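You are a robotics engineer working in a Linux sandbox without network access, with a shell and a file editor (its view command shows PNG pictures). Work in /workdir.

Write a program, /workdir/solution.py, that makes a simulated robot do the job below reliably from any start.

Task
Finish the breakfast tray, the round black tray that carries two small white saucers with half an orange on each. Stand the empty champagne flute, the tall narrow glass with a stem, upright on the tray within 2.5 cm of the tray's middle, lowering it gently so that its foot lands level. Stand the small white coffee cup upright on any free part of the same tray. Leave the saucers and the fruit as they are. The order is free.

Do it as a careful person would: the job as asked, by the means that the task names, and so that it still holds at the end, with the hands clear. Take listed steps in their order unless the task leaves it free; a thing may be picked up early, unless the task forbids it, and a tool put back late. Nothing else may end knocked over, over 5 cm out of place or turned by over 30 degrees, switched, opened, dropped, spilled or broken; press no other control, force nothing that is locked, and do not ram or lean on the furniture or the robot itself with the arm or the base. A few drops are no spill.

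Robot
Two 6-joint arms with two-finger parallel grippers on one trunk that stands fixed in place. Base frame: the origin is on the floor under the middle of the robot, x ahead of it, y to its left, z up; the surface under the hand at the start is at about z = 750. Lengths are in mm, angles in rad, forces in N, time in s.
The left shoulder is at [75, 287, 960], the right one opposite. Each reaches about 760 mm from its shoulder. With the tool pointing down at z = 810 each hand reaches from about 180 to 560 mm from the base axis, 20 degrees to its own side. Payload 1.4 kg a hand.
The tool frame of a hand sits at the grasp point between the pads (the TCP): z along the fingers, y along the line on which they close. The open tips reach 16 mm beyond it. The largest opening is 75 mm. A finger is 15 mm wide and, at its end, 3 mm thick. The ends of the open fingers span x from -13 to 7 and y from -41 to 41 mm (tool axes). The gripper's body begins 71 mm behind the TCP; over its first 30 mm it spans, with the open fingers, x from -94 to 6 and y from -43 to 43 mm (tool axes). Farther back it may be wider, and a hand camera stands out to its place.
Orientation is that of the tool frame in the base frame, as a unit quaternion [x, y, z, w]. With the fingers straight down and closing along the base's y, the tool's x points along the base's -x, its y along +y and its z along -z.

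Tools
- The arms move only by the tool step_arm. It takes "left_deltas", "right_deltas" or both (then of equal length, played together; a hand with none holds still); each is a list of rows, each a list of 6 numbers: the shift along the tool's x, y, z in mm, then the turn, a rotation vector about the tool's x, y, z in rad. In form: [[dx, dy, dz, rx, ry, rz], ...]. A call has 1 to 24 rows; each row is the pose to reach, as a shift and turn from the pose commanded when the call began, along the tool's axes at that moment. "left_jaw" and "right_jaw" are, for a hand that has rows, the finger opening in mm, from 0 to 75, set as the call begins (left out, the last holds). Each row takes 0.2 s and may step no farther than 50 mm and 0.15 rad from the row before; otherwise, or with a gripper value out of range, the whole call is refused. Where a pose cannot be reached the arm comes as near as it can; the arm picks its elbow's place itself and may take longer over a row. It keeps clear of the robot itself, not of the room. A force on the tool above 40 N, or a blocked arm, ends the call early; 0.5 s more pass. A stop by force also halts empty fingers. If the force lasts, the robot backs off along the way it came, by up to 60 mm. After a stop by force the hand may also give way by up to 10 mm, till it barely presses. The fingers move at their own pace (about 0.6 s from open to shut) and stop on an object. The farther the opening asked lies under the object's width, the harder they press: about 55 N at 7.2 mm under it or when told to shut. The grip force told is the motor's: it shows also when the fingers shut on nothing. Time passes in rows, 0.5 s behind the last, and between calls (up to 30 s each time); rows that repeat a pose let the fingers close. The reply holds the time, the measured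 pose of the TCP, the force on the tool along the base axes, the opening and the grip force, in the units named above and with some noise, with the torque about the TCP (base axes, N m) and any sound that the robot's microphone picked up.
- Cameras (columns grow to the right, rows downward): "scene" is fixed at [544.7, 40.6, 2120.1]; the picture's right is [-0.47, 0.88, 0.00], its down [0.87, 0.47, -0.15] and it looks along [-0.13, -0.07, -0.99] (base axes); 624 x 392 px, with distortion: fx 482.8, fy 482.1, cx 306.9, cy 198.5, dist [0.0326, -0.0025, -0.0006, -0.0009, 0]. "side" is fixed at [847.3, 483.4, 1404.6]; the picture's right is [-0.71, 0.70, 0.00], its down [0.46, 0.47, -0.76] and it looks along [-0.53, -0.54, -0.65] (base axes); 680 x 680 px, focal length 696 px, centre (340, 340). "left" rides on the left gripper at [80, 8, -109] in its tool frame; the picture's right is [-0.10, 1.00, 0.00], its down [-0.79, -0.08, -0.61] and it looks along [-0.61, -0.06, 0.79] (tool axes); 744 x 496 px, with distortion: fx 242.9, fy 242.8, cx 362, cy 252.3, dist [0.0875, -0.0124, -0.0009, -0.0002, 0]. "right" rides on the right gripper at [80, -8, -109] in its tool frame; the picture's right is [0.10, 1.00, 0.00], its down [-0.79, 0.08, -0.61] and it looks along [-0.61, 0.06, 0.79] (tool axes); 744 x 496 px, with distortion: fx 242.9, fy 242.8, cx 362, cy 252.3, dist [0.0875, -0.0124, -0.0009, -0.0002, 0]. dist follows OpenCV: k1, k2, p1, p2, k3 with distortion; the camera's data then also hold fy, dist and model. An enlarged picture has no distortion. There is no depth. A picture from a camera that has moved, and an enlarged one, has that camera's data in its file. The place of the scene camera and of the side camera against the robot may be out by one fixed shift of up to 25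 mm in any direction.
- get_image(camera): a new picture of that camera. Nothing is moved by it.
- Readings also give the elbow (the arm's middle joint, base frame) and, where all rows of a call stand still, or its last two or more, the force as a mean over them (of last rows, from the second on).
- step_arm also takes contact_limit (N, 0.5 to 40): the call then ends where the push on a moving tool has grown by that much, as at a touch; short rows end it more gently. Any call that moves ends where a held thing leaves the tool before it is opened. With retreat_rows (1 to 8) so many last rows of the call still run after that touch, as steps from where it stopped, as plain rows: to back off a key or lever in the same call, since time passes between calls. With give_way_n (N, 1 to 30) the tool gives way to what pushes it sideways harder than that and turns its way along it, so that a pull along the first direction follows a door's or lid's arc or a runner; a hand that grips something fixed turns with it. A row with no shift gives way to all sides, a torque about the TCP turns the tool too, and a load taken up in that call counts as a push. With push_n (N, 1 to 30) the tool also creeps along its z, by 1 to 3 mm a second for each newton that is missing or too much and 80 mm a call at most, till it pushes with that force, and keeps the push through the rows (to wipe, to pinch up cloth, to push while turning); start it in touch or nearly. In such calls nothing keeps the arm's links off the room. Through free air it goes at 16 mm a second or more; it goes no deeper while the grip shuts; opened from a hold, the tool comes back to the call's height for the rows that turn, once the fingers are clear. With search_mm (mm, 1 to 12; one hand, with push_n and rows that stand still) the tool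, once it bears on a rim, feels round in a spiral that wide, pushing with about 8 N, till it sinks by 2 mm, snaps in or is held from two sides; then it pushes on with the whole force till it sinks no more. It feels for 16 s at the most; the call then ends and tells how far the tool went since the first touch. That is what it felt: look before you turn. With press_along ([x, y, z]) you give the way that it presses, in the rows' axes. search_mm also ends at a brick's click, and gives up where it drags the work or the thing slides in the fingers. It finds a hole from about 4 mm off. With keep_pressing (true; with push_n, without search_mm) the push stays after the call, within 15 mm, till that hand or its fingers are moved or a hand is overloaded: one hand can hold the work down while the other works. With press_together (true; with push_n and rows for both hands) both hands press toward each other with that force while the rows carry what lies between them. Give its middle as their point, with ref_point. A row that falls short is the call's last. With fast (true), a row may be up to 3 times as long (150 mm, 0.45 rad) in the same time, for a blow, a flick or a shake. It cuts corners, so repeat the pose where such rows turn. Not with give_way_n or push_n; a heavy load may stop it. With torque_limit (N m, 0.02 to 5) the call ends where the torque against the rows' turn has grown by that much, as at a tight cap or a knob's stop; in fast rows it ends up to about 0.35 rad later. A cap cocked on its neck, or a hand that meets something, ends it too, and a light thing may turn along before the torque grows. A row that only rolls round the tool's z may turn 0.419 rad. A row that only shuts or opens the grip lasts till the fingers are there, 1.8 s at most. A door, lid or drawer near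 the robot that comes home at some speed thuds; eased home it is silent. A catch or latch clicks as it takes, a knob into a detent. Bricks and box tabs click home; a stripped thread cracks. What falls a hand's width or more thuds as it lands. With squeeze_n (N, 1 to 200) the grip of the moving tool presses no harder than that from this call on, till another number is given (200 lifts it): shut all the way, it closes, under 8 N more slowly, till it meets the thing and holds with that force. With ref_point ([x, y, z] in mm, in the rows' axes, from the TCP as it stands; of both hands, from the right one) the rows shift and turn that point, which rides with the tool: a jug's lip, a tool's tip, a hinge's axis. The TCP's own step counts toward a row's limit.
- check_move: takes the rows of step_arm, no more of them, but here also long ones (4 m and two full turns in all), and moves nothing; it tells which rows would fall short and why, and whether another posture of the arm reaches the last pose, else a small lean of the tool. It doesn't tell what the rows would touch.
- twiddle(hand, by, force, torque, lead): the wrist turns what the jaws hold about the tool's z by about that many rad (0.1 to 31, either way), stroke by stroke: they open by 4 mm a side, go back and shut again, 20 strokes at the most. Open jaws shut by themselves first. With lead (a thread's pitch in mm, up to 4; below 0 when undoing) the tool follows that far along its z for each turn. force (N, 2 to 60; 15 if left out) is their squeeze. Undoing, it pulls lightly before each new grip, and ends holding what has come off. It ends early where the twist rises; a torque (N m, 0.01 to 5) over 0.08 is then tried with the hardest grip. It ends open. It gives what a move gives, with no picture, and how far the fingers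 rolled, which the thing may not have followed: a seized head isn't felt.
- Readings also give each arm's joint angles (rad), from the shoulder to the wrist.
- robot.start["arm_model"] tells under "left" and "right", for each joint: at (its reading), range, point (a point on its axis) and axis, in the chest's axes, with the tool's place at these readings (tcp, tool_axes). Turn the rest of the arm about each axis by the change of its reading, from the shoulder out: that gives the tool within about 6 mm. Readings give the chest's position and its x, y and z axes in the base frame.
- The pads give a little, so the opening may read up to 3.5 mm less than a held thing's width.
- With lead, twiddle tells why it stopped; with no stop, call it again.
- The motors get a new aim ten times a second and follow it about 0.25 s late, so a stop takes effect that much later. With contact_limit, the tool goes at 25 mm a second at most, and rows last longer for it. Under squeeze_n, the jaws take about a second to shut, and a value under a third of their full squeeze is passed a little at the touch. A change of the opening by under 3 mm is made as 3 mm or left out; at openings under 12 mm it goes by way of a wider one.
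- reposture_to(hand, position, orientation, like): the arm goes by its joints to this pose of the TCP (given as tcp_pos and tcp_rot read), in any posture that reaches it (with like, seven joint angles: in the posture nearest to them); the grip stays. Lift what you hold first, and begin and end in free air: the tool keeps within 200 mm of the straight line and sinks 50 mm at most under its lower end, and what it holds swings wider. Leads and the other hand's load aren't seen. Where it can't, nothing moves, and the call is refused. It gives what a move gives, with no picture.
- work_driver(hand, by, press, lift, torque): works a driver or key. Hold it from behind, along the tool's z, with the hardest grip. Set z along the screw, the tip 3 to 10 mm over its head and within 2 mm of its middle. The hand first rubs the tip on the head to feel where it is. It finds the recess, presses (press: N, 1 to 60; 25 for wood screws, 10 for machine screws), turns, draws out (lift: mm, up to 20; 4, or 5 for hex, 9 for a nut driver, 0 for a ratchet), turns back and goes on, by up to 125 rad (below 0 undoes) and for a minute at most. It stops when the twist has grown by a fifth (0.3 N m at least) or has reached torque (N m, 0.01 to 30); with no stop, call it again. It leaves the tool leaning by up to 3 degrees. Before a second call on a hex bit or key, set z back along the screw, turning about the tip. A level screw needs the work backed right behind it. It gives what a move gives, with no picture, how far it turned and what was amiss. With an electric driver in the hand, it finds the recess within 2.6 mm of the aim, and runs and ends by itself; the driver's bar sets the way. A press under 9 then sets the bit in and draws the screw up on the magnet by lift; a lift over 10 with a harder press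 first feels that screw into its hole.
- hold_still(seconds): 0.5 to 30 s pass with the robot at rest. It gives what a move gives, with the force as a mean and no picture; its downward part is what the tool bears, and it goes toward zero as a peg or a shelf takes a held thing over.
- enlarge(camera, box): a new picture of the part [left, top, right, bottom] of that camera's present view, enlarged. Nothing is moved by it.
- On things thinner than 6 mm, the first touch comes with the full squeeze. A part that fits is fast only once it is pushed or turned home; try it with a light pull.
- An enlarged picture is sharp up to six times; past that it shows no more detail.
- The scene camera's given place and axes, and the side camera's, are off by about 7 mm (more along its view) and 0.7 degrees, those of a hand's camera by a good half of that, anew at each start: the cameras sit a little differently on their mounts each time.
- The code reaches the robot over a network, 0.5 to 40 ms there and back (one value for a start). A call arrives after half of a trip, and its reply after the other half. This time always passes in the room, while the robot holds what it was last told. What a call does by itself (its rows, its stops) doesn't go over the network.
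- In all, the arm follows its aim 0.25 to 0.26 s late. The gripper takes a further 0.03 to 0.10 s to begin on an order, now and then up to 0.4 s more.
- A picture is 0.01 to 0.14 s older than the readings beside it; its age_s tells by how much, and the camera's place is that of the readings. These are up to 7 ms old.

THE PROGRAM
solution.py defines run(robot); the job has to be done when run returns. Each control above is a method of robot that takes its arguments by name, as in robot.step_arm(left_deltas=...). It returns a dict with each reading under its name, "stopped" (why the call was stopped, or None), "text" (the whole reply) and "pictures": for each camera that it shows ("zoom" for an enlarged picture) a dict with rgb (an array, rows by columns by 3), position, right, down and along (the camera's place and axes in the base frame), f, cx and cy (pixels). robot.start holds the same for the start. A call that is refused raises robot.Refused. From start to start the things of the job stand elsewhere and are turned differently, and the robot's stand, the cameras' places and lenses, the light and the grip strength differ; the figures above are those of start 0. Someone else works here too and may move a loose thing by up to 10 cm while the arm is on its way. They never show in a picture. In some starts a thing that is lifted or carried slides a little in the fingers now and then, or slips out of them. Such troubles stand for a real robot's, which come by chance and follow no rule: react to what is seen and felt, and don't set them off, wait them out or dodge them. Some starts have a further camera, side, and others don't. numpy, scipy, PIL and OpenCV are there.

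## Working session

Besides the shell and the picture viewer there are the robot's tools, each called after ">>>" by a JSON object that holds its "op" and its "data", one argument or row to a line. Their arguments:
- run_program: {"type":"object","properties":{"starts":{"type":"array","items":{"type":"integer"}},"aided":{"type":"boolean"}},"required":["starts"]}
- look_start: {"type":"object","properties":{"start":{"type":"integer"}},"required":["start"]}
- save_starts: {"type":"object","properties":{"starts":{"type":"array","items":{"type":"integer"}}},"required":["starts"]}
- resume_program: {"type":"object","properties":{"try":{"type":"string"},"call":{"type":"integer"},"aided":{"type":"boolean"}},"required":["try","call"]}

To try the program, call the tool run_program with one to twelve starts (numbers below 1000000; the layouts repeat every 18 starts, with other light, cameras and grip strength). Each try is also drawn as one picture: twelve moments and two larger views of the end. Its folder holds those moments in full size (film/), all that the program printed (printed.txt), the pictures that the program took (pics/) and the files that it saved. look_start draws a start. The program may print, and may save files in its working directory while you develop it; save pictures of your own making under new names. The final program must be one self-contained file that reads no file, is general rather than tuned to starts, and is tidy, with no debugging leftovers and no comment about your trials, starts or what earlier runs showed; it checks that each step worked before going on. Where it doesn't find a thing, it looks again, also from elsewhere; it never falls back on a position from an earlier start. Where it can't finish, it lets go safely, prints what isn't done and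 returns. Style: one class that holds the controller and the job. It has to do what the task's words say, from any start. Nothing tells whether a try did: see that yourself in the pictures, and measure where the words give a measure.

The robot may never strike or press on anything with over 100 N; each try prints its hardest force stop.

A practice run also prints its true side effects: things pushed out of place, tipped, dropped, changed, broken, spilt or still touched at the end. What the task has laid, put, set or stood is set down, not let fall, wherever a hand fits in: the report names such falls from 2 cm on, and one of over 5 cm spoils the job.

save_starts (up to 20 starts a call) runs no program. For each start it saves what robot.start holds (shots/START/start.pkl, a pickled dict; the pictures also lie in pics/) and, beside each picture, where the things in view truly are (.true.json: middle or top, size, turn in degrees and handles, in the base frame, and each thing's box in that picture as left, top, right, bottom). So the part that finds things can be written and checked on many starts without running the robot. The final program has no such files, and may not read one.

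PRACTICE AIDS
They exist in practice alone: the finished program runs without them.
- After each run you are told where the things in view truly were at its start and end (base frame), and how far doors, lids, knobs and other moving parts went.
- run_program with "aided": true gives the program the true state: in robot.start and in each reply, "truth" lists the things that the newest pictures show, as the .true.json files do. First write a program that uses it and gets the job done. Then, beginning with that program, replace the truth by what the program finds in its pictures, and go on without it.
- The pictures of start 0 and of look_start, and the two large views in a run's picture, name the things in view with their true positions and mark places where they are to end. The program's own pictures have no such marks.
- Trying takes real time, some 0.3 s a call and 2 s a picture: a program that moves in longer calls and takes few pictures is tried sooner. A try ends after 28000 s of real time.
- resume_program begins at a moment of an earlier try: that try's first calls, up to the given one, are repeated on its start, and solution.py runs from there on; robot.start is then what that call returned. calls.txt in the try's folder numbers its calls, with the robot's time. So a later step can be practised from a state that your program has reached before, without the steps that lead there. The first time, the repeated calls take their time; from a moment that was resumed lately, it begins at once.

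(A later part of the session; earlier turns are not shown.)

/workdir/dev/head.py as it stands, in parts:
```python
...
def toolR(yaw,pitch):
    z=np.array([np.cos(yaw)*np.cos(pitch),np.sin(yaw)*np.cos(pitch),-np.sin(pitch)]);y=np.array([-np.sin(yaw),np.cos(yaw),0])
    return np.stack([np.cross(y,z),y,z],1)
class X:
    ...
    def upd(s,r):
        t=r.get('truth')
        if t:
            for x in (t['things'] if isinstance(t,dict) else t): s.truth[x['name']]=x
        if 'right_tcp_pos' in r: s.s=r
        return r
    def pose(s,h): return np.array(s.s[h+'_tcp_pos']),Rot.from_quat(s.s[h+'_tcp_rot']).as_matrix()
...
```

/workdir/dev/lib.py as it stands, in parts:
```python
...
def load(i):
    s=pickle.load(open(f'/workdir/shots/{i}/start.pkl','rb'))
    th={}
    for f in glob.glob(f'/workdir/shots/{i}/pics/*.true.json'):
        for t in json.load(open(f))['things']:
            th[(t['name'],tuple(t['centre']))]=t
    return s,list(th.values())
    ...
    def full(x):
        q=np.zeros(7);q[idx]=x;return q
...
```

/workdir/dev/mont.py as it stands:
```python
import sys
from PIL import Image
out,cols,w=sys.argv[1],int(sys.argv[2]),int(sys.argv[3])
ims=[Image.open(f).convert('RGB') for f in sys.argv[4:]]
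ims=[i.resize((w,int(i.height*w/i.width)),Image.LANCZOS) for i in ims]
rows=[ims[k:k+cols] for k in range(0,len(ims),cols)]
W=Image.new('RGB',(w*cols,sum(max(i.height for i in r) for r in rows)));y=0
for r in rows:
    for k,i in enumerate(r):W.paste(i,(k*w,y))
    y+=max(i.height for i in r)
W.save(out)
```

```bash
cd /workdir/runs/003_start7; head -15 printed.txt | cut -c1-620; cd ../..; python3 dev/mont.py pics/m0.png 4 480 $(ls runs/003_start9/pics/0{0[1-9],[1-9]?}_{right,left}.png 2>/dev/null| sort | head -16)
```

```text
go left 7 t 1.8 err [  2.  -54.3 -20.4] [-0.    0.46  0.11] F [0.5, -0.7, -2.2] w 75.0 0.0 None [] 1.9
['left hand out of reach, approached as far as the arm can: row 6 (row 6: joint 4 at its end (1 is at the shoulder); short by 23.0 mm and 0.0 rad)', "left joints allow a turn about the tool's z of: [1.92, -1.92]"]
go right 9 t 4.2 err [-2.79  0.9  -1.8 ] [0.17 0.48 0.05] F [-1.6, -1.7, -1.0] w 75.0 0.1 None [] 2.3
["right joints allow a turn about the tool's z of: [2.094, -2.094]"]
(20, 190, 793, 90) {'stopped': None, 'text': 'every row is in reach', 'every row is in reach': ''}
(20, 190, 793, 75) {'stopped': None, 'text': 'every row is in reach', 'every row is in reach': ''}
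(20, 190, 793, 60) {'stopped': None, 'text': "right hand would fall short: row 1 (row 1: the arm would meet the robot's body; short by 23.0 mm and 0.017 rad; no clear posture reaches the last pose from here; it does with the tool turned by [-0.209, 0.122, -0.087] rad about the base axes)", 'right hand would fall short': "row 1 (row 1: the arm would meet the robot's body; short by 23.0 mm and 0.017 rad; no clear posture reaches the last pose from here; it does with the tool turned by [-0.209, 0.122, -0.087] rad about the base axes)"}
(20, 250, 793, 55) {'stopped': None, 'text': "right hand would fall short: row 1 (row 1: the arm would meet the robot's body; short by 21.0 mm and 0.035 rad; no clear posture reaches the last pose from here; it does with the tool turned by [-0.087, 0.244, 0.0] rad about the base axes)", 'right hand would fall short': "row 1 (row 1: the arm would meet the robot's body; short by 21.0 mm and 0.035 rad; no clear posture reaches the last pose from here; it does with the tool turned by [-0.087, 0.244, 0.0] rad about the base axes)"}
(20, 300, 793, 55) {'stopped': None, 'text': 'every row is in reach', 'every row is in reach': ''}
(20, 300, 793, 55, 50) {'stopped': None, 'text': 'every row is in reach', 'every row is in reach': ''}
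(20, 300, 905, 30) {'stopped': None, 'text': 'every row is in reach', 'every row is in reach': ''}
(20, 220, 905, 30) {'stopped': None, 'text': 'every row is in reach', 'every row is in reach': ''}
(20, 200, 1000, 30) {'stopped': None, 'text': "right hand would fall short: row 1 (row 1: the arm would meet the robot's body; short by 15.0 mm and 0.087 rad; no clear posture reaches the last pose from here; it does with the tool turned by [-0.157, 0.14, -0.157] rad about the base axes)", 'right hand would fall short': "row 1 (row 1: the arm would meet the robot's body; short by 15.0 mm and 0.087 rad; no clear posture reaches the last pose from here; it does with the tool turned by [-0.157, 0.14, -0.157] rad about the base axes)"}
(20, 800, 905, 30) {'stopped': None, 'text': 'right hand would fall short: row 1 (row 1: the arm is stretched; short by 160.0 mm and 0.227 rad; no clear posture reaches the last pose from here)', 'right hand would fall short': 'row 1 (row 1: the arm is stretched; short by 160.0 mm and 0.227 rad; no clear posture reaches the last pose from here)'}
(0, 250, 1060, 90) {'stopped': None, 'text': 'right hand would fall short: row 1 (row 1: joint 4 at its end (1 is at the shoulder); short by 26.0 mm and 0.105 rad; no clear posture reaches the last pose from here; it does with the tool turned by [0.192, -0.192, 0.0] rad about the base axes)', 'right hand would fall short': 'row 1 (row 1: joint 4 at its end (1 is at the shoulder); short by 26.0 mm and 0.105 rad; no clear posture reaches the last pose from here; it does with the tool turned by [0.192, -0.192, 0.0] rad about the base axes)'}
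```

View /workdir/pics/m0.png

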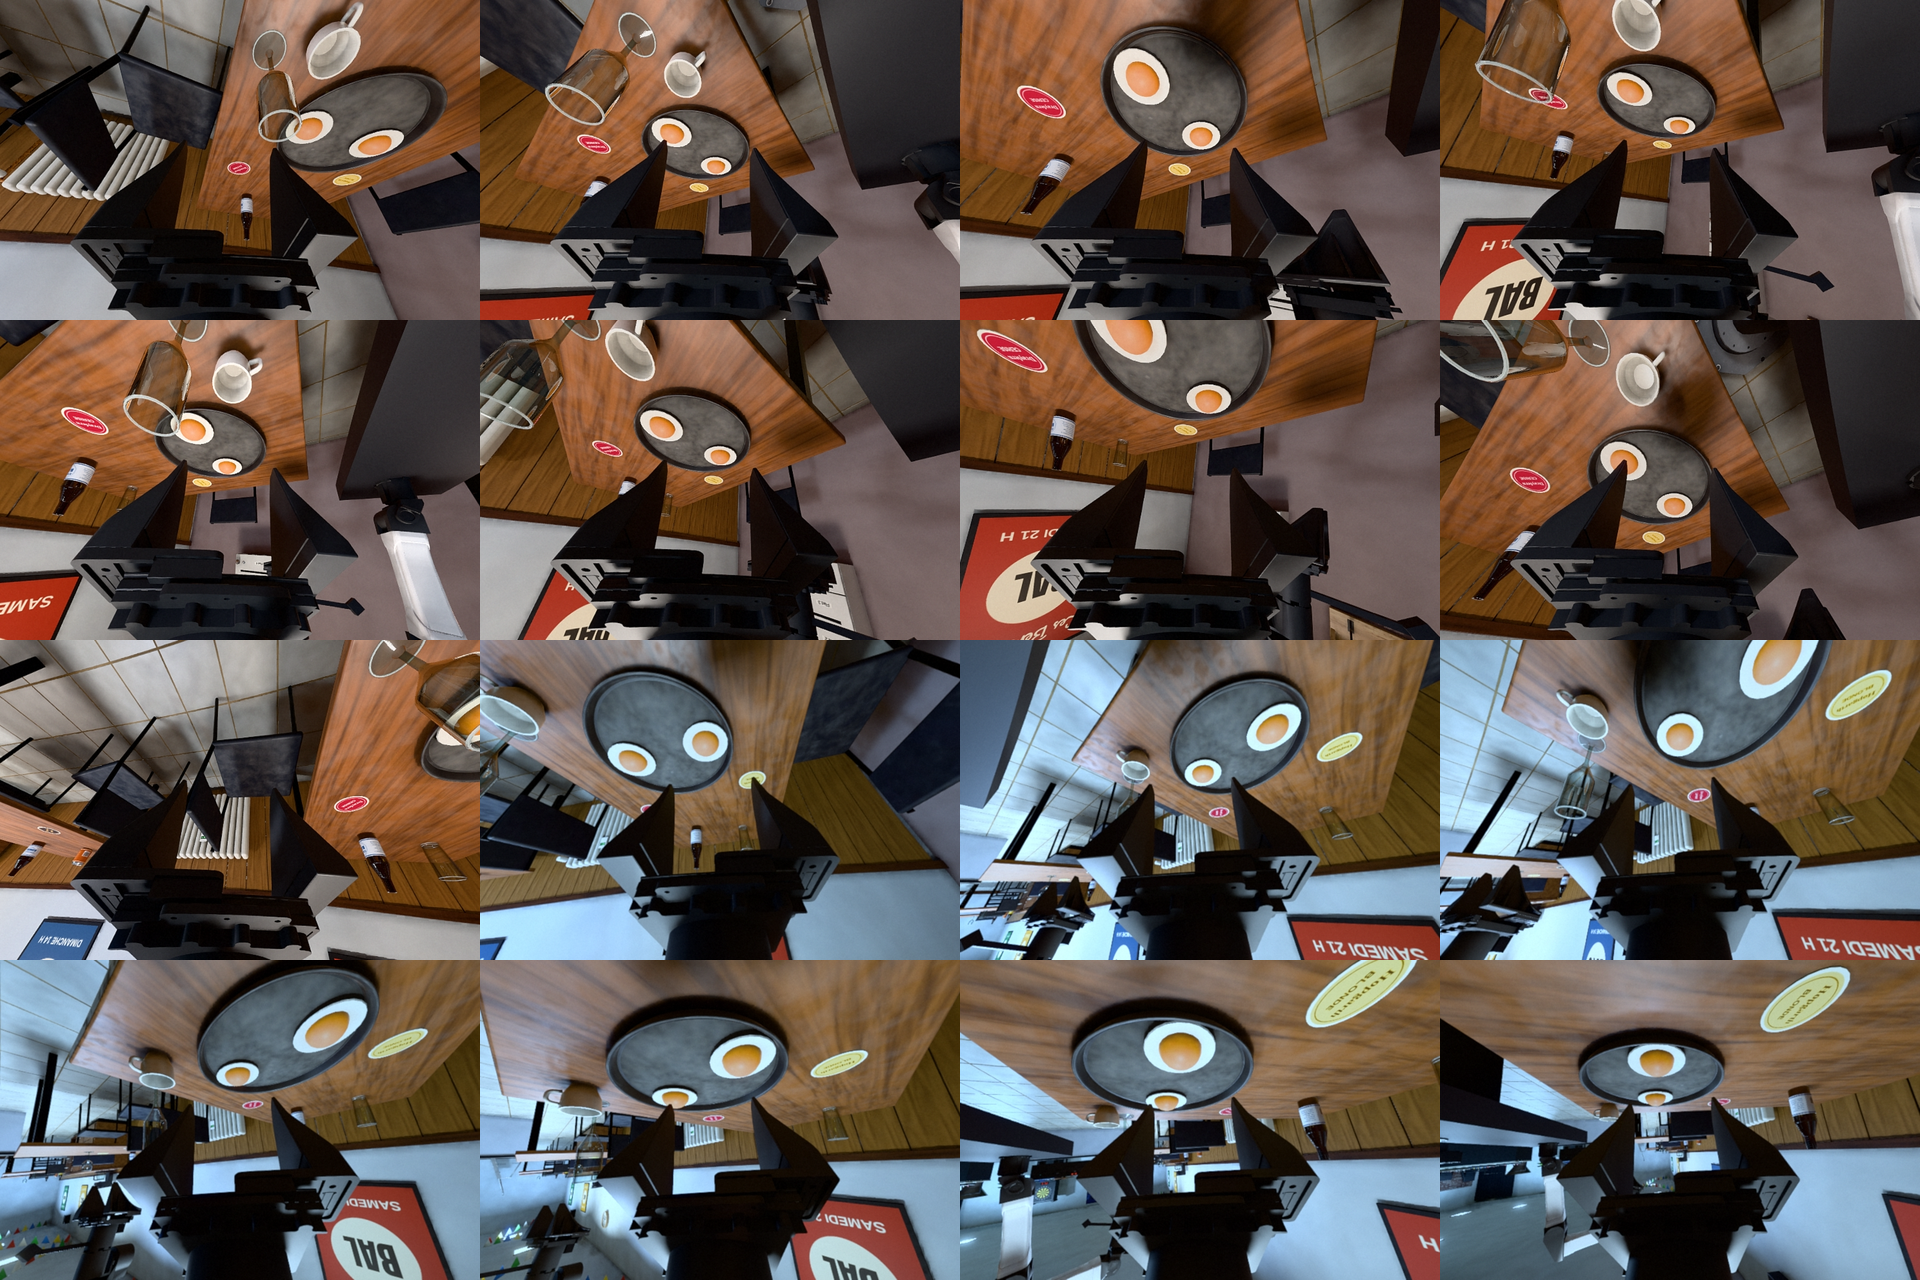

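```bash
cd /workdir/dev; cat > v0.py <<'E'
import numpy as np,cv2,pickle,glob
from types import SimpleNamespace as NS
from scipy.spatial.transform import Rotation as Rot
np.set_printoptions(precision=2,suppress=True,linewidth=170)
def turn(v): return Rot.from_rotvec(v).as_matrix()
def make_view(p,hand=None):
    rgb=cv2.GaussianBlur(p['rgb'].astype(np.float32),(0,0),0.7);r,g,b=cv2.split(rgb)
    v=NS(axes=np.array([p['right'],p['down'],p['along']],float),eye=np.array(p['position'],float),f=np.array([p['f'],p.get('fy',p['f'])]),c=np.array([p['cx'],p['cy']])-0.5,dist=np.array(p.get('dist',np.zeros(5))),rgb=p['rgb'])
    v.light=np.log(0.4*g+0.6*b+25);v.warm=(r-b)/(r+b+20);v.free=np.ones(r.shape,np.float32)
    if hand:
        poly=np.array([(100,496),(100,370),(280,210),(305,220),(310,345),(405,345),(405,225),(435,205),(620,355),(620,496)])
        cv2.fillPoly(v.free,[poly],0)
    return v
def project(v,P):
    q=(P-v.eye)@v.axes.T;z=np.maximum(q[...,2],1.);x,y=q[...,0]/z,q[...,1]/z
    k1,k2,p1,p2,k3=v.dist;r2=np.minimum(x*x+y*y,3.5);g=1+r2*(k1+r2*(k2+r2*k3))
    return np.stack([x*g+2*p1*x*y+p2*(r2+2*x*x),y*g+p1*(r2+2*y*y)+2*p2*x*y],-1)*v.f+v.c
from scipy.ndimage import map_coordinates
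def sample(im,uv): return map_coordinates(im,[uv[...,1],uv[...,0]],order=1,cval=0)
def circle(c,r,z,n):
    a=np.arange(n)*2*np.pi/n;return np.stack([c[0]+r*np.cos(a),c[1]+r*np.sin(a),np.full(n,c[2]+z)],-1)
def moved(v,x,pivot):
    R=turn(x[3:6]);w=NS(**vars(v));w.axes=v.axes@R.T;w.eye=pivot+R@(v.eye-pivot)+x[:3];return w
def ring(v,c,r,z,n):
    uv=project(v,circle(c,r,z,n));t=np.roll(uv,-1,0)-np.roll(uv,1,0);t/=np.linalg.norm(t,axis=1)[:,None]+1e-9
    return uv,np.stack([-t[:,1],t[:,0]],1)*np.sign(v.eye[2]-c[2]-z)
def coarse(v,tray,sau,pivot):
    groups=[(circle(tray,160,20,40),'warm',-1),(circle(tray,195,10,40),'warm',1),(circle(tray,165,20,40),'light',-.25)]
    for s in sau: groups+=[(circle(s,47,14,14),'light',.125),(circle(s,47,14,14),'warm',-.5),(circle(s,20,32,8),'warm',.5)]
    g=np.radians(np.arange(-9,9.1,1.5));W=np.stack(np.meshgrid(g,g,g),-1).reshape(-1,3);R=turn(W);sc=0
    for P,ch,w in groups:
        uv=project(v,(P-pivot)@R+pivot);f=sample(v.free,uv);im=getattr(v,ch)
        sc=sc+w*((sample(im,uv)*f).sum(1)+im.mean())/(f.sum(1)+1)
    k=np.argmax(sc-0.5*(W**2).sum(1));return np.r_[0,0,0,W[k]],sc[k]
def fit(model,x0,sig,ranges=(14,10,7,5,3,3),mean=None):
    x=np.array(x0,float);sig=np.array(sig,float);mean=np.zeros(len(x)) if mean is None else mean
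    for rg in ranges:
        cs=model(x);D=[];Wt=[];N=[];ts=np.arange(-rg,rg+.1,.25);OK=[]
        for v,uv,n,kind,use in cs:
            pts=uv[:,None]+n[:,None]*ts[:,None];a,b=pts-1.5*n[:,None],pts+1.5*n[:,None]
            if kind=='tray': resp=(sample(v.warm,b)-sample(v.warm,a))/0.15
            else: resp=(sample(v.light,a)-sample(v.light,b))/0.4
            ok=(sample(v.free,a).min(1)>.99)&(sample(v.free,b).min(1)>.99)&use
            k=np.argmax(resp*np.exp(-.5*(ts/rg/1.5)**2),1);D.append(ts[k]);Wt.append(np.clip(resp[np.arange(len(k)),k],0,1)*ok);N.append(n);OK.append(ok)
        D,Wt,N,OK=map(np.concatenate,(D,Wt,N,OK));uv=np.concatenate([c[1] for c in cs])
        J=np.stack([((np.concatenate([c[1] for c in model(x+e*sig*1e-3)])-uv)*N).sum(1)*1e3 for e in np.eye(len(x))],1)
        dx=np.zeros(len(x))
        for s in np.geomspace(rg/2,.7,6):
            w=Wt/(1+((D-J@dx)/s)**2)**2;H=J.T@(J*w[:,None])+np.eye(len(x));dx=np.linalg.solve(H,J.T@(w*D)-(x-mean)/sig)
        x+=dx*sig
    r=D-J@dx
    return x,w.sum()/max(OK.sum(),1),np.sqrt(np.diag(np.linalg.inv(H)))*sig,np.sqrt((w*r*r).sum()/w.sum())
def tray_curves(v,tray,sau,rs=57.5,zs=16,b0=0,b1=0):
    uv,n=ring(v,tray,175,22.5,90);use=((project(v,circle(tray,166,0,90))-uv)*n).sum(1)<0
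    cs=[(v,uv+b0*n,n,'tray',use)]
    for s in sau:
        uv,n=ring(v,s,rs,zs,40);cs.append((v,uv+b1*n,n,'white',True))
    return cs
def show(cs,k=2):
    v=cs[0][0];im=cv2.resize(v.rgb[...,::-1],None,fx=k,fy=k,interpolation=cv2.INTER_CUBIC)
    for c in cs:
        for u in (c[1][np.broadcast_to(c[4],len(c[1]))]+.5)*k:
            if abs(u).max()<5000:cv2.circle(im,(int(u[0]),int(u[1])),1,(0,255,0),-1)
    return im
E
cat > t3.py <<'E'
from v0 import *
out=[]
for st,tr in ((7,(530,100)),(9,(530,100)),(12,(580,150))):
  tray=np.array([*tr,750.]);sau=[tray+[0,105,0],tray-[0,105,0]]
  for f in sorted(glob.glob(f'../runs/003_start{st}/*t.pkl')):
    r=pickle.load(open(f,'rb'));h=list(r['pictures'])[0];v=make_view(r['pictures'][h],h);tcp=np.array(r['last'][h+'_tcp_pos']);Rt=Rot.from_quat(r['last'][h+'_tcp_rot']).as_matrix()
    x0,sc=coarse(v,tray,sau,tcp)
    m=lambda x:tray_curves(moved(v,x,tcp),tray,sau,57.5+x[6],16+x[7],x[8],x[9])
    x,q,sd,rms=fit(m,np.r_[x0,0,0,0,0],[15,15,15,.1,.1,.1,3,5,.7,.7])
    print(st,f[-12:-4],'%.2f %.2f %.2f'%(sc,q,rms),x[:3].round(1),np.degrees(Rt.T@x[3:6]).round(1),x[6:].round(1),sd[:3].round(1),np.degrees(sd[3:6]).round(1))
E
python3 t3.py
```

```text
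7 00_right 0.73 0.83 0.20 [-9.5  1.   5.6] [-1.8 -0.  -2.8] [-0.1 -1.9  0.2  0.5] [2.5 1.4 2.7] [0.2 0.3 0.2]
7 01_right 0.74 0.86 0.19 [-5.9 -0.9  2.4] [-1.7  0.6 -2.9] [-0.1 -2.   0.1  0.4] [2.6 2.2 3.5] [0.2 0.4 0.3]
7 02_right 0.89 0.85 0.20 [-6.5 -1.7 -2.3] [-1.4  0.5 -3. ] [ 0.4 -3.  -0.2  0.2] [1.4 1.3 1.5] [0.2 0.2 0.2]
7 03_right 0.70 0.85 0.20 [-6.1 -1.5  0.2] [-1.7  0.6 -3.2] [-0.2 -2.3  0.   0.6] [2.3 2.  2.8] [0.2 0.3 0.3]
7 04_right 0.71 0.85 0.20 [-5.1 -2.4  2.5] [-1.3 -0.4 -3.3] [-0.2 -1.7  0.3  0.5] [2.3 1.7 3.3] [0.2 0.3 0.3]
7 05_right 0.73 0.85 0.20 [-6.5 -0.4 -0.6] [-1.5  1.7 -3.1] [-0.1 -2.1 -0.1  0.4] [2.5 2.8 3. ] [0.2 0.4 0.4]
7 06_right 0.71 0.84 0.20 [-7.1 -1.5 -4. ] [-1.3  0.6 -3.5] [ 0.6 -2.4 -0.   0.4] [1.4 1.9 1.6] [0.2 0.2 0.3]
7 07_right 0.78 0.86 0.19 [-6.2 -0.6  2. ] [-1.7  0.4 -2.9] [ 0.2 -2.1  0.1  0.3] [2.  2.1 2.6] [0.3 0.4 0.3]
7 08_right 0.57 0.78 0.21 [-3.2  5.9  4.8] [-2.3 -0.  -3.2] [ 0.7 -1.  -0.   0.1] [ 6.8 10.1 10.1] [0.6 1.  1.5]
7 /09_left 0.69 0.77 0.24 [-1.7 -9.  -3.1] [ 0.7  1.6 -0.8] [ 0.4 -2.3 -0.1  0.4] [1.6 1.4 1.5] [0.2 0.3 0.2]
7 /10_left 0.73 0.80 0.22 [-4.3 -5.2 -5.7] [ 0.7  1.7 -0.6] [ 0.6 -2.1 -0.1  0.3] [1.7 2.  1.7] [0.2 0.3 0.3]
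7 /11_left 0.82 0.78 0.21 [-2.3 -5.1 -6.8] [ 0.6  1.9 -0.6] [ 0.8 -1.7 -0.1  0.1] [2.  1.8 1.9] [0.3 0.4 0.2]
7 /12_left 0.63 0.66 0.31 [-4.  -5.1 -6.5] [ 0.6  1.9 -0.3] [ 0.4 -2.7 -0.1  0.7] [1.3 1.7 1.3] [0.2 0.2 0.3]
7 /13_left 0.61 0.67 0.28 [-7.  -7.6 -3.2] [ 1.   1.  -1.2] [ 0.  -2.7 -0.   1. ] [1.1 1.  1.1] [0.2 0.2 0.3]
7 /14_left 0.61 0.38 0.36 [ 5.  -1.1 11.3] [ 4.8  0.7 -3.3] [-0.8  8.9 -0.2  0.2] [0.9 1.1 1.8] [0.2 0.2 0.3]
7 /15_left 0.61 0.67 0.24 [-5.9 -0.7  0.1] [ 0.1 -0.7 -1.1] [ 0.2 -2.6  0.5  0.9] [1.  1.4 1.8] [0.2 0.2 0.2]
7 /16_left 0.79 0.77 0.22 [-5.6 -5.5 -4.7] [ 0.8  1.5 -0.8] [ 0.8 -2.6 -0.2  0.2] [1.5 1.7 1.5] [0.3 0.3 0.2]
9 00_right 0.73 0.81 0.22 [ 2.6  1.6 -5.8] [ 1.9  2.9 -0.7] [-0.4 -2.2  0.1  0.7] [2.5 1.4 2.5] [0.2 0.3 0.2]
9 01_right 0.75 0.87 0.18 [ 5.5 -1.  -5.2] [ 1.8  3.3 -0.5] [ 0.2 -1.1  0.2  0.3] [2.9 2.4 3.9] [0.3 0.4 0.4]
9 02_right 0.88 0.85 0.19 [  3.7  -1.4 -10.6] [ 1.9  3.1 -0.7] [ 0.1 -2.6 -0.2  0.3] [1.5 1.3 1.5] [0.2 0.3 0.2]
9 03_right 0.70 0.85 0.20 [ 7.4  1.  -8. ] [ 1.4  3.1 -0.6] [-0.4 -2.3 -0.   0.6] [2.3 2.  2.9] [0.2 0.3 0.3]
9 04_right 0.72 0.82 0.21 [ 1.2  2.3 -6.9] [0.  3.7 0.1] [-0.2 -1.1  0.3  0.5] [2.3 1.7 3.5] [0.2 0.3 0.3]
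9 05_right 0.72 0.87 0.18 [13.  -3.6 -6.9] [ 2.4  2.  -1.6] [-0.  -2.  -0.1  0.4] [2.4 2.6 2.7] [0.2 0.4 0.4]
9 06_right 0.71 0.83 0.21 [  5.5   3.  -11.3] [ 1.8  3.4 -0.5] [ 0.4 -2.   0.1  0.5] [1.4 1.7 1.7] [0.2 0.2 0.2]
9 07_right 0.76 0.88 0.17 [ 3.9 -0.2 -6.4] [ 1.9  2.9 -0.7] [ 0.2 -2.1 -0.   0.2] [2.1 1.8 2.6] [0.3 0.4 0.3]
9 08_right 0.66 0.71 0.26 [ 3.6  2.9 -1.1] [ 1.9  3.  -1.3] [ 0.2 -0.6  0.1 -0. ] [ 8.7 10.8 12.5] [1.3 1.8 1.7]
9 /09_left 0.73 0.82 0.21 [-1.2  0.1 11.9] [-2.4  0.5 -0.3] [ 0.6 -0.7  0.4  0.4] [1.5 1.4 1.5] [0.2 0.3 0.2]
9 /10_left 0.70 0.85 0.19 [ 2.7 -1.1  8.4] [-2.1  0.6 -0. ] [ 0.2 -1.3  0.   0.5] [1.7 1.9 1.7] [0.2 0.3 0.3]
9 /11_left 0.82 0.81 0.20 [ 1.9 -2.7  6. ] [-1.9  0.7  0.4] [ 0.6 -2.  -0.4  0.1] [2.1 1.7 1.9] [0.3 0.4 0.2]
9 /12_left 0.64 0.79 0.24 [0.  3.6 7.2] [-1.8  0.8  0.1] [ 0.3 -2.4 -0.3  0.7] [1.3 1.6 1.3] [0.1 0.2 0.3]
9 /13_left 0.70 0.75 0.24 [-2.7  1.5  7.6] [-1.9  1.6 -0.1] [-0.3 -2.1  0.   1.1] [1.1 0.9 1.2] [0.1 0.2 0.3]
9 /14_left 0.69 0.67 0.25 [-0.4  2.   6.2] [-1.2  2.3  0.5] [ 0.  -2.5  0.4  1.1] [0.8 0.8 1.3] [0.2 0.2 0.2]
9 /15_left 0.63 0.67 0.24 [-0.2  2.6  4. ] [-0.3  2.2  0.7] [-0.2 -2.4  0.2  1. ] [1.1 1.5 1.9] [0.2 0.2 0.2]
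9 /16_left 0.77 0.83 0.18 [ 2.9 -2.6  5.4] [-2.3  0.6  0. ] [ 0.6 -2.4 -0.3  0.3] [1.5 1.7 1.5] [0.3 0.3 0.2]
12 00_right 0.66 0.82 0.22 [ 3.9 -1.7  5.2] [ 0.4 -2.1  1.3] [-0.2 -2.1  0.3  0.8] [2.9 1.6 2.6] [0.2 0.3 0.2]
12 01_right 0.70 0.85 0.20 [6.4 7.9 1.8] [ 0.1 -1.8  1.1] [-0.  -1.8  0.1  0.5] [4.  2.9 4.5] [0.3 0.4 0.4]
12 02_right 0.69 0.84 0.20 [ 3.4 10.2  0.4] [ 0.4 -1.6  0.8] [ 0.4 -2.1 -0.   0.4] [1.8 1.6 2. ] [0.2 0.3 0.3]
12 03_right 0.66 0.82 0.21 [5.7 7.2 6.5] [ 0.2 -1.8  1.1] [-0.4 -2.3  0.1  0.7] [3.1 2.5 3.5] [0.2 0.3 0.4]
12 04_right 0.63 0.83 0.21 [2.4 8.2 4.6] [ 1.5 -1.2  0.7] [-0.  -2.3  0.3  0.6] [3.1 2.2 4. ] [0.3 0.3 0.4]
12 05_right 0.66 0.83 0.21 [5.4 7.3 3.5] [-0.8 -1.6  1.5] [ 0.  -2.2 -0.   0.6] [3.1 3.4 3.6] [0.2 0.4 0.4]
12 06_right 0.61 0.80 0.23 [1.1 7.1 7.2] [ 0.4 -1.7  1. ] [-0.  -2.8 -0.   0.8] [1.7 1.6 2. ] [0.2 0.2 0.3]
12 07_right 0.63 0.88 0.18 [ 2.3  9.7 -0.6] [ 0.5 -1.7  1.3] [ 0.6 -1.3  0.2  0.4] [3.5 2.6 3.8] [0.4 0.5 0.4]
12 08_right 0.55 0.76 0.23 [ 2.  -1.2  0.2] [ 0.3 -1.5  2. ] [-0.2 -0.2  0.  -0. ] [11.2 13.4 13.3] [2.1 2.4 1.7]
12 /09_left 0.69 0.83 0.21 [ 0.3 -2.   6.6] [-0.2 -3.6 -4.8] [ 0.4 -2.4 -0.1  0.4] [1.7 1.8 1.7] [0.2 0.3 0.3]
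12 /10_left 0.68 0.78 0.24 [-3.5 -7.1  4.4] [ 0.4 -3.7 -4.6] [ 0.5 -2.1  0.   0.5] [1.9 2.5 1.8] [0.2 0.3 0.3]
12 /11_left 0.77 0.82 0.21 [-3.1 -8.6  2.6] [ 0.4 -3.5 -4.6] [ 0.7 -2.4 -0.4  0.2] [1.8 1.7 1.6] [0.2 0.3 0.2]
12 /12_left 0.59 0.69 0.29 [-4.3 -5.7 10.9] [ 0.3 -3.5 -4.7] [ 0.4 -3.1 -0.1  0.7] [1.4 2.1 1.5] [0.2 0.2 0.3]
12 /13_left 0.61 0.65 0.30 [-4.2 -0.7  9. ] [-2.1 -2.5 -3.5] [ 0.  -3.3 -0.2  0.9] [1.1 1.2 1.2] [0.1 0.2 0.3]
12 /14_left 0.60 0.71 0.25 [-2.1  3.2  5.7] [-3.3 -0.5 -2.2] [ 0.4 -2.9  0.2  0.9] [0.6 0.6 1. ] [0.1 0.1 0.2]
12 /15_left 0.61 0.67 0.25 [-1.8  7.   5.6] [-3.7  0.8 -1.5] [ 0.2 -2.3  0.4  0.9] [0.9 1.  1.5] [0.2 0.2 0.2]
12 /16_left 0.80 0.77 0.24 [-2.2 -5.9 -0.7] [-0.  -3.5 -4.5] [ 0.4 -1.5 -0.1  0.4] [1.7 2.  1.4] [0.3 0.3 0.3]
```

```bash
cd /workdir/dev; cat > t4.py <<'E'
from v0 import *
from scipy.optimize import least_squares
def chain(m,q):
    R=np.eye(3);t=np.array([0,0,960.]);A=[];Pp=[]
    for a,p,ax,qq in zip(m['at'],m['point'],m['axis'],q):
        p=np.array(p);ax=np.array(ax)
        if ax.any():A.append(R@ax);Pp.append(t+R@p)
        r=turn(ax*(qq-a));t=t+R@(p-r@p);R=R@r
    return R@m['tcp']+t,R@np.array(m['tool_axes']).T,np.array(A),np.array(Pp)
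for st,tr in ((7,(530,100)),(9,(530,100)),(12,(580,150))):
  s=pickle.load(open(f'../shots/{st}/start.pkl','rb'))
  tray=np.array([*tr,750.]);sau=[tray+[0,105,0],tray-[0,105,0]]
  for hand in('right','left'):
   D=[]
   for f in sorted(glob.glob(f'../runs/003_start{st}/*{hand}.pkl')):
    r=pickle.load(open(f,'rb'));h=hand;v=make_view(r['pictures'][h],h);tcp=np.array(r['last'][h+'_tcp_pos']);Rt=Rot.from_quat(r['last'][h+'_tcp_rot']).as_matrix()
    x0,sc=coarse(v,tray,sau,tcp)
    m=lambda x:tray_curves(moved(v,x,tcp),tray,sau,57.7,13.7,x[6],x[7]+.4)
    x,q,sd,rms=fit(m,np.r_[x0,0,0],[15,15,15,.1,.1,.1,.2,.4])
    if q<.6:continue
    p,R,A,Pp=chain(s['arm_model'][h],r['last'][h+'_joint angles'])
    J=np.vstack([np.cross(A,tcp-Pp).T,A.T])
    com=tcp+Rt@[-44,0,-130];tau=(A*np.cross(com-Pp,[0,0,-1])).sum(1)/300
    M=np.zeros((6,6));M[:3,:3]=Rt;M[3:,3:]=Rt;M[:3,3:]=np.cross(Rt.T,tcp-v.eye).T
    D.append((np.hstack([J,M,(J*tau)[:,1:4]]),x[:6],sd[:6],p-tcp))
   A=np.vstack([d[0] for d in D]);b=np.concatenate([d[1] for d in D]);w=1/np.hypot(np.concatenate([d[2] for d in D]),np.tile([1,1,1,.003,.003,.003],len(D)))
   for ng in (0,1):
    sg=np.r_[[.02]*3,[.05]*3,[3]*3,[.005]*3,[.02*ng+1e-9]*3]
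    B=A*w[:,None]*sg;z=np.linalg.solve(B.T@B+np.eye(15),B.T@(b*w))*sg;res=(b-A@z).reshape(-1,6)
    print(st,hand,np.degrees(z[:6]),z[6:9],np.degrees(z[9:]),'rms',np.sqrt((res[:,:3]**2).mean(0)),np.degrees(np.sqrt((res[:,3:]**2).mean(0))))
   print('fk',np.abs([d[3] for d in D]).max(0))
W=[]
for i in range(12):
    s=pickle.load(open(f'../shots/{i}/start.pkl','rb'));h='right';v=make_view(s['pictures'][h]);tcp=np.array(s[h+'_tcp_pos']);Rt=Rot.from_quat(s[h+'_tcp_rot']).as_matrix()
    im=cv2.resize((255*(v.rgb[195:275,270:450,::-1]/255)**.6).astype(np.uint8),None,fx=3,fy=3,interpolation=cv2.INTER_CUBIC)
    for P in [(7,37.5,16),(7,-37.5,16),(0,37.5,0),(0,-37.5,0),(0,0,0)]:
        u=(project(v,tcp+Rt@P)+.5-[270,195])*3;cv2.circle(im,(int(u[0]),int(u[1])),2,(0,255,0),-1)
    W.append(im)
cv2.imwrite('../pics/m0.png',np.vstack([np.hstack(W[k:k+3]) for k in range(0,12,3)]))
E
python3 t4.py
```

```text
7 right [-0.37  0.29 -0.19  0.25 -1.81 -3.34] [ 4.64  2.93 -3.66] [ 0.03  0.15 -0.1   0.    0.    0.  ] rms [0.94 0.83 1.57] [0.28 0.41 0.15]
7 right [-0.34 -0.31 -0.52  0.25 -1.78 -3.31] [ 4.38  2.76 -3.01] [ 0.02  0.17 -0.09  0.44  0.33  0.69] rms [0.93 0.89 1.34] [0.28 0.4  0.15]
fk [0.49 0.28 0.7 ]
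7 left [-0.31  0.36  0.32  0.46 -1.05  0.38] [-2.39 -5.19  0.57] [-0.23  0.49  0.1  -0.    0.    0.  ] rms [0.98 1.32 1.48] [0.1  0.15 0.15]
7 left [-0.29  0.82 -0.35  0.54 -0.94  0.42] [-2.06 -5.31  0.86] [-0.15  0.37  0.1  -0.28  0.47  0.69] rms [1.02 1.22 1.42] [0.1  0.07 0.14]
fk [0.52 0.41 0.37]
9 right [ 0.29  1.45 -0.55  1.95  1.93 -0.38] [-6.85  1.3   3.96] [-0.03  0.23 -0.02 -0.    0.    0.  ] rms [1.77 2.65 3.1 ] [0.28 0.38 0.36]
9 right [ 0.31  1.56 -1.15  1.96  1.94 -0.36] [-6.84  1.19  4.41] [-0.02  0.24 -0.02 -0.13  0.55  0.42] rms [1.74 2.66 2.93] [0.28 0.35 0.36]
fk [0.23 0.41 0.28]
9 left [ 0.61 -0.1  -0.03 -0.21  1.64  0.41] [-3.73 -1.8  -7.31] [-0.68  0.75  0.03 -0.    0.    0.  ] rms [1.05 1.27 1.3 ] [0.1  0.25 0.26]
9 left [ 0.58  0.1  -0.58 -0.14  1.79  0.43] [-3.47 -2.21 -6.33] [-0.55  0.58  0.04 -0.1   0.26  2.05] rms [0.99 1.19 1.35] [0.08 0.18 0.24]
fk [0.43 0.53 0.5 ]
12 right [ 0.42 -0.19 -0.07 -1.54  0.51  1.43] [-2.12  0.15  0.86] [ 0.05  0.02  0.01  0.   -0.    0.  ] rms [3.58 2.15 1.86] [0.18 0.46 0.17]
12 right [ 0.44 -0.78 -0.   -1.54  0.53  1.44] [-2.26  0.08  1.14] [ 0.03  0.02  0.02  0.48 -0.06  0.47] rms [3.53 2.14 1.65] [0.16 0.45 0.17]
fk [0.33 0.55 0.68]
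12 left [-0.27 -1.98  1.51 -3.54 -0.27  4.49] [ 4.22 -5.4  -1.68] [-0.05  0.49  0.07  0.   -0.    0.  ] rms [1.29 2.7  4.2 ] [0.22 0.27 0.24]
12 left [-0.44 -3.52  1.78 -3.56 -0.36  4.34] [ 3.38 -5.65 -0.32] [-0.05  0.58  0.07  1.05 -0.19  2.05] rms [1.25 2.39 3.48] [0.21 0.29 0.24]
fk [0.27 0.45 0.39]
```

View /workdir/pics/m0.png

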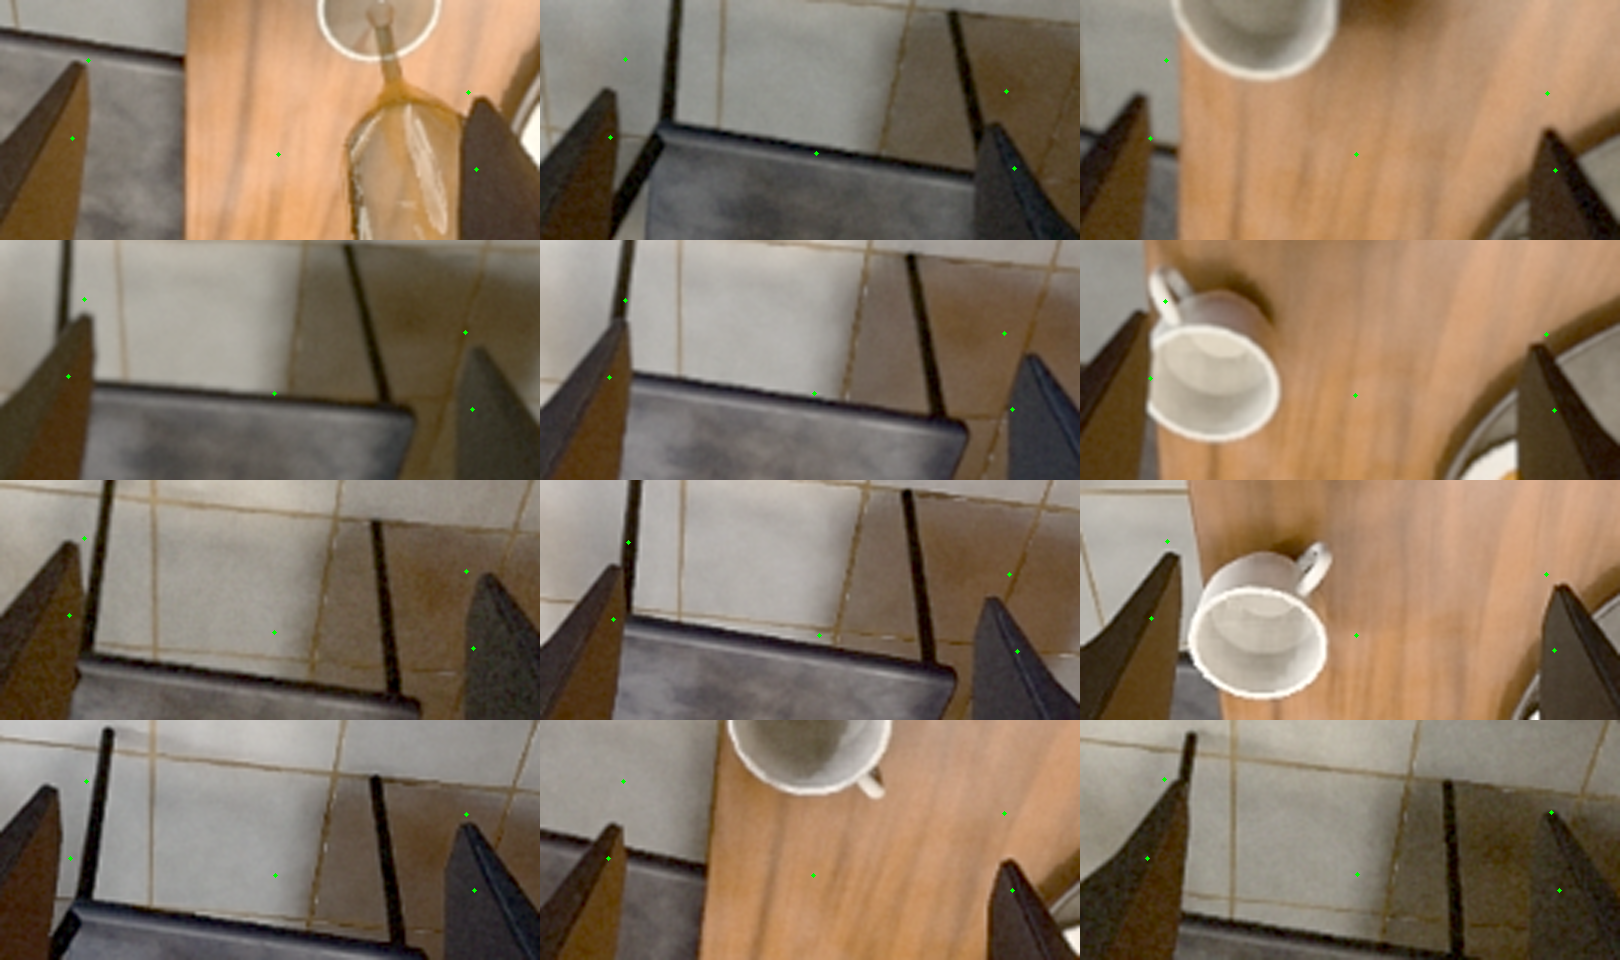

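```bash
cd /workdir; cat dev/head.py > solution.py; cat >> solution.py <<'E'
def run(robot):
    x=X(robot);h='right'
    def nat(yaw,d,z,pitch,dy=0):
        yaw=np.radians(yaw);return np.array([60+d*np.cos(yaw),-300+d*np.sin(yaw),z]),toolR(yaw+np.radians(dy),np.radians(pitch))
    cmd=list(x.pose(h));log=[]
    def err():
        p,r=x.pose(h);return np.r_[p-cmd[0],np.degrees(Rot.from_matrix(r@cmd[1].T).as_rotvec())].round(1).tolist()
    def go(P,R,step=30,rest=0,**kw):
        p,r=cmd;d=r.T@(P-p);w=Rot.from_matrix(r.T@R).as_rotvec()
        n=int(max(1,np.ceil(np.linalg.norm(d)/step),np.ceil(np.linalg.norm(w)/0.13)))
        rows=[list(np.r_[d,w]*k/n) for k in range(1,n+1)];rows+=rows[-1:]*rest
        x.upd(robot.step_arm(right_deltas=rows,**kw));cmd[:]=P,R
    for a in [(-10,330,1030,70),(-30,500,1000,30),(-60,330,1030,70,30),(-20,600,1020,25),(-10,330,1030,70),(-30,500,1000,30),(-60,330,1030,70,30),(-20,600,1020,25)]:
        go(*nat(*a));e=[err()]
        for s in (.5,2):x.upd(robot.hold_still(seconds=s));e.append(err()[:3])
        log.append(str(e))
    for a in [(0,600,1050,25),(0,350,1050,55)]:
      go(*nat(*a),rest=3)
      for ax in (2,1,0):
        p0=x.pose(h)[0];o=[];f=[]
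        for s in [-2]*6+[2]*6:
            go(cmd[0]+np.eye(3)[ax]*s,cmd[1]);o.append(round(float((x.pose(h)[0]-p0)[ax]),1));f.append(x.s['right_wrist_force'][ax])
        log.append(f'{ax} {o} F {f}')
    open('log.txt','w').write('\n'.join(log))
E
```

```text
(no output)
```

>>> {"op": "run_program", "data": {
  "starts": [7,12],
  "aided": true
}}

```text
start 7: the program ran to its end; ended at 109 s after 98 calls; force stops 0; side effects: none; picture: runs/004_start7/film.png
truly, at the start (base frame, mm): champagne flute middle [525.0, -214.0, 852.0], turned -83.0 degrees; round tray middle [530.0, 100.0, 762.0], turned 180.0 degrees; coffee cup middle [355.0, -173.0, 779.0], turned 155.0 degrees; orange half middle [530.0, 205.0, 774.0], turned 180.0 degrees; saucer middle [530.0, 205.0, 756.0], turned 180.0 degrees; orange half middle [530.0, -5.0, 774.0], turned 180.0 degrees; saucer middle [530.0, -5.0, 756.0], turned 180.0 degrees
truly, at the end (base frame, mm): champagne flute middle [525.0, -214.0, 852.0], turned -83.0 degrees; round tray middle [530.0, 100.0, 762.0], turned 180.0 degrees; coffee cup middle [355.0, -173.0, 779.0], turned 155.0 degrees; orange half middle [530.0, 205.0, 774.0], turned 180.0 degrees; saucer middle [530.0, 205.0, 756.0], turned 180.0 degrees; orange half middle [530.0, -5.0, 774.0], turned 180.0 degrees; saucer middle [530.0, -5.0, 756.0], turned 180.0 degrees

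start 12: the program ran to its end; ended at 108 s after 98 calls; force stops 0; side effects: none; picture: runs/004_start12/film.png
truly, at the start (base frame, mm): champagne flute middle [600.0, -123.0, 852.0], turned 178.0 degrees; round tray middle [580.0, 150.0, 762.0], turned 180.0 degrees; coffee cup middle [450.0, -140.0, 779.0], turned -164.0 degrees; orange half middle [580.0, 255.0, 774.0], turned 180.0 degrees; orange half middle [580.0, 45.0, 774.0], turned 180.0 degrees; saucer middle [580.0, 255.0, 756.0], turned 180.0 degrees; saucer middle [580.0, 45.0, 756.0], turned 180.0 degrees
truly, at the end (base frame, mm): champagne flute middle [600.0, -123.0, 852.0], turned 178.0 degrees; round tray middle [580.0, 150.0, 762.0], turned 180.0 degrees; coffee cup middle [450.0, -140.0, 779.0], turned -164.0 degrees; orange half middle [580.0, 255.0, 774.0], turned 180.0 degrees; orange half middle [580.0, 45.0, 774.0], turned 180.0 degrees; saucer middle [580.0, 255.0, 756.0], turned 180.0 degrees; saucer middle [580.0, 45.0, 756.0], turned 180.0 degrees
```

```bash
cd /workdir; for f in runs/004*/log.txt; do cat $f; echo; done
```

```text
[[-3.9, 1.9, -1.6, 0.2, 0.6, 0.1], [-3.4, 2.8, -1.6], [-3.3, 2.8, -1.6]]
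[[-0.7, 2.3, 6.8, -0.4, -0.3, 0.1], [-0.8, 2.3, 6.4], [-1.1, 2.0, 6.2]]
[[2.7, 2.4, 1.9, -0.1, -0.4, -0.0], [2.6, 2.3, 2.0], [2.6, 2.2, 2.1]]
[[-5.7, 0.5, -0.3, 0.3, 0.7, 0.3], [-5.7, 0.6, -0.2], [-5.5, 0.7, 0.0]]
[[2.8, -1.0, -0.6, 0.1, -0.1, 0.2], [2.8, -1.0, -0.7], [2.7, -0.9, -0.7]]
[[1.2, 2.2, 5.5, -0.4, -0.1, 0.3], [1.1, 2.2, 5.4], [1.0, 2.2, 5.1]]
[[2.5, 3.2, -0.1, -0.3, -0.3, 0.1], [2.3, 3.0, -0.1], [2.2, 2.8, -0.1]]
[[-3.7, -0.7, -0.3, 0.3, 0.7, 0.3], [-3.7, -0.6, -0.2], [-3.6, -0.6, -0.1]]
2 [0.0, -0.1, -4.1, -7.1, -7.5, -10.4, -10.3, -10.3, -10.0, -6.7, -5.8, -2.2] F [0.1, 0.3, 3.0, -0.6, 3.5, 0.4, 1.3, -1.0, -4.8, -3.0, -1.4, 1.0]
1 [-0.7, -2.3, -3.5, -6.2, -8.5, -9.0, -8.5, -7.6, -6.6, -6.1, -3.4, -0.8] F [-1.0, 0.3, 0.2, -0.2, 1.0, 1.2, 0.2, 0.0, -0.3, -0.4, -1.1, -0.5]
0 [-0.1, -0.9, -3.2, -5.9, -7.3, -9.6, -9.5, -9.4, -7.2, -5.2, -3.1, -0.6] F [1.0, 3.9, 8.2, 8.2, 6.5, 10.1, 1.9, -1.4, -5.8, -10.1, -8.6, -6.2]
2 [-2.3, -3.8, -8.6, -10.0, -10.5, -12.3, -12.3, -12.2, -10.0, -8.5, -7.5, -4.0] F [1.9, 2.1, 3.0, 1.8, 2.5, 2.1, 0.1, -3.3, -2.7, -2.4, -2.8, -2.6]
1 [-1.0, -3.4, -5.4, -7.3, -8.7, -11.6, -11.3, -9.9, -7.2, -5.0, -3.0, -1.0] F [1.1, 0.7, 1.2, 0.8, 1.2, 0.9, -0.3, -0.7, -0.8, -1.3, -0.4, -1.2]
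0 [-0.1, -0.7, -2.1, -4.8, -5.9, -8.0, -7.9, -7.8, -7.6, -6.0, -3.7, -2.7] F [1.9, 3.6, 2.8, 4.7, 3.2, 3.5, 0.6, -1.5, -3.2, -5.4, -4.2, -3.5]
[[-3.4, -0.6, -0.9, 0.3, 0.6, 0.0], [-3.4, -0.4, -0.8], [-3.3, -0.4, -0.7]]
[[0.8, 2.2, 4.8, -0.5, -0.3, 0.4], [0.5, 1.5, 4.3], [0.4, 1.5, 4.1]]
[[0.1, 2.6, 0.4, 0.2, -0.3, -0.2], [-0.0, 2.5, 0.5], [-0.1, 2.4, 0.6]]
[[-2.8, 0.9, 0.4, 0.1, 0.4, -0.0], [-2.7, 1.1, 0.6], [-2.6, 1.1, 0.7]]
[[3.9, -2.8, -1.1, -0.1, -0.2, -0.0], [3.8, -2.8, -1.2], [3.8, -2.7, -1.3]]
[[0.5, 2.3, 7.2, -0.5, -0.2, 0.4], [0.4, 2.2, 7.1], [0.3, 2.1, 6.9]]
[[1.2, 2.7, 0.5, 0.3, -0.3, -0.1], [1.2, 2.7, 0.5], [1.2, 2.6, 0.6]]
[[-3.9, -0.5, 0.9, 0.3, 0.4, 0.3], [-3.8, -0.3, 1.1], [-3.7, -0.3, 1.2]]
2 [0.0, -0.7, -3.5, -5.9, -7.7, -9.6, -9.7, -9.6, -9.6, -8.0, -6.7, -5.0] F [2.8, 3.8, 2.7, 2.0, 2.0, 1.6, 0.9, 0.5, -3.3, -1.6, -2.7, -2.2]
1 [-2.1, -2.3, -3.8, -5.0, -7.3, -8.4, -7.9, -7.0, -5.4, -4.7, -2.7, -0.7] F [0.6, -0.3, 1.0, 0.6, 0.6, 0.7, 1.5, 0.0, -1.4, -0.6, -0.5, -1.4]
0 [-0.1, -1.7, -3.2, -5.7, -8.7, -10.2, -10.1, -9.1, -7.5, -4.6, -2.3, -0.9] F [1.0, 4.4, 5.2, 6.3, 7.6, 8.8, 0.0, -4.9, -4.7, -10.7, -5.7, -4.8]
2 [-1.7, -4.7, -6.8, -9.4, -10.2, -11.6, -11.6, -11.6, -10.9, -8.1, -4.8, -3.7] F [2.8, 2.4, 3.0, 2.6, 2.3, 3.2, -0.1, -1.3, -2.5, -2.4, 1.4, -2.0]
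1 [-1.1, -2.3, -4.3, -6.7, -8.6, -11.2, -10.3, -9.3, -6.2, -3.8, -1.8, -0.4] F [0.0, 1.1, 0.7, 0.8, 0.2, 0.9, 0.1, -1.0, -1.4, -0.6, -0.3, -0.7]
0 [-0.1, -0.6, -2.1, -4.8, -6.6, -8.5, -8.4, -8.3, -7.3, -5.8, -3.7, -2.3] F [0.7, 2.0, 2.5, 5.0, 2.9, 4.7, 0.8, -1.5, -3.5, -2.7, -5.1, -3.2]
```

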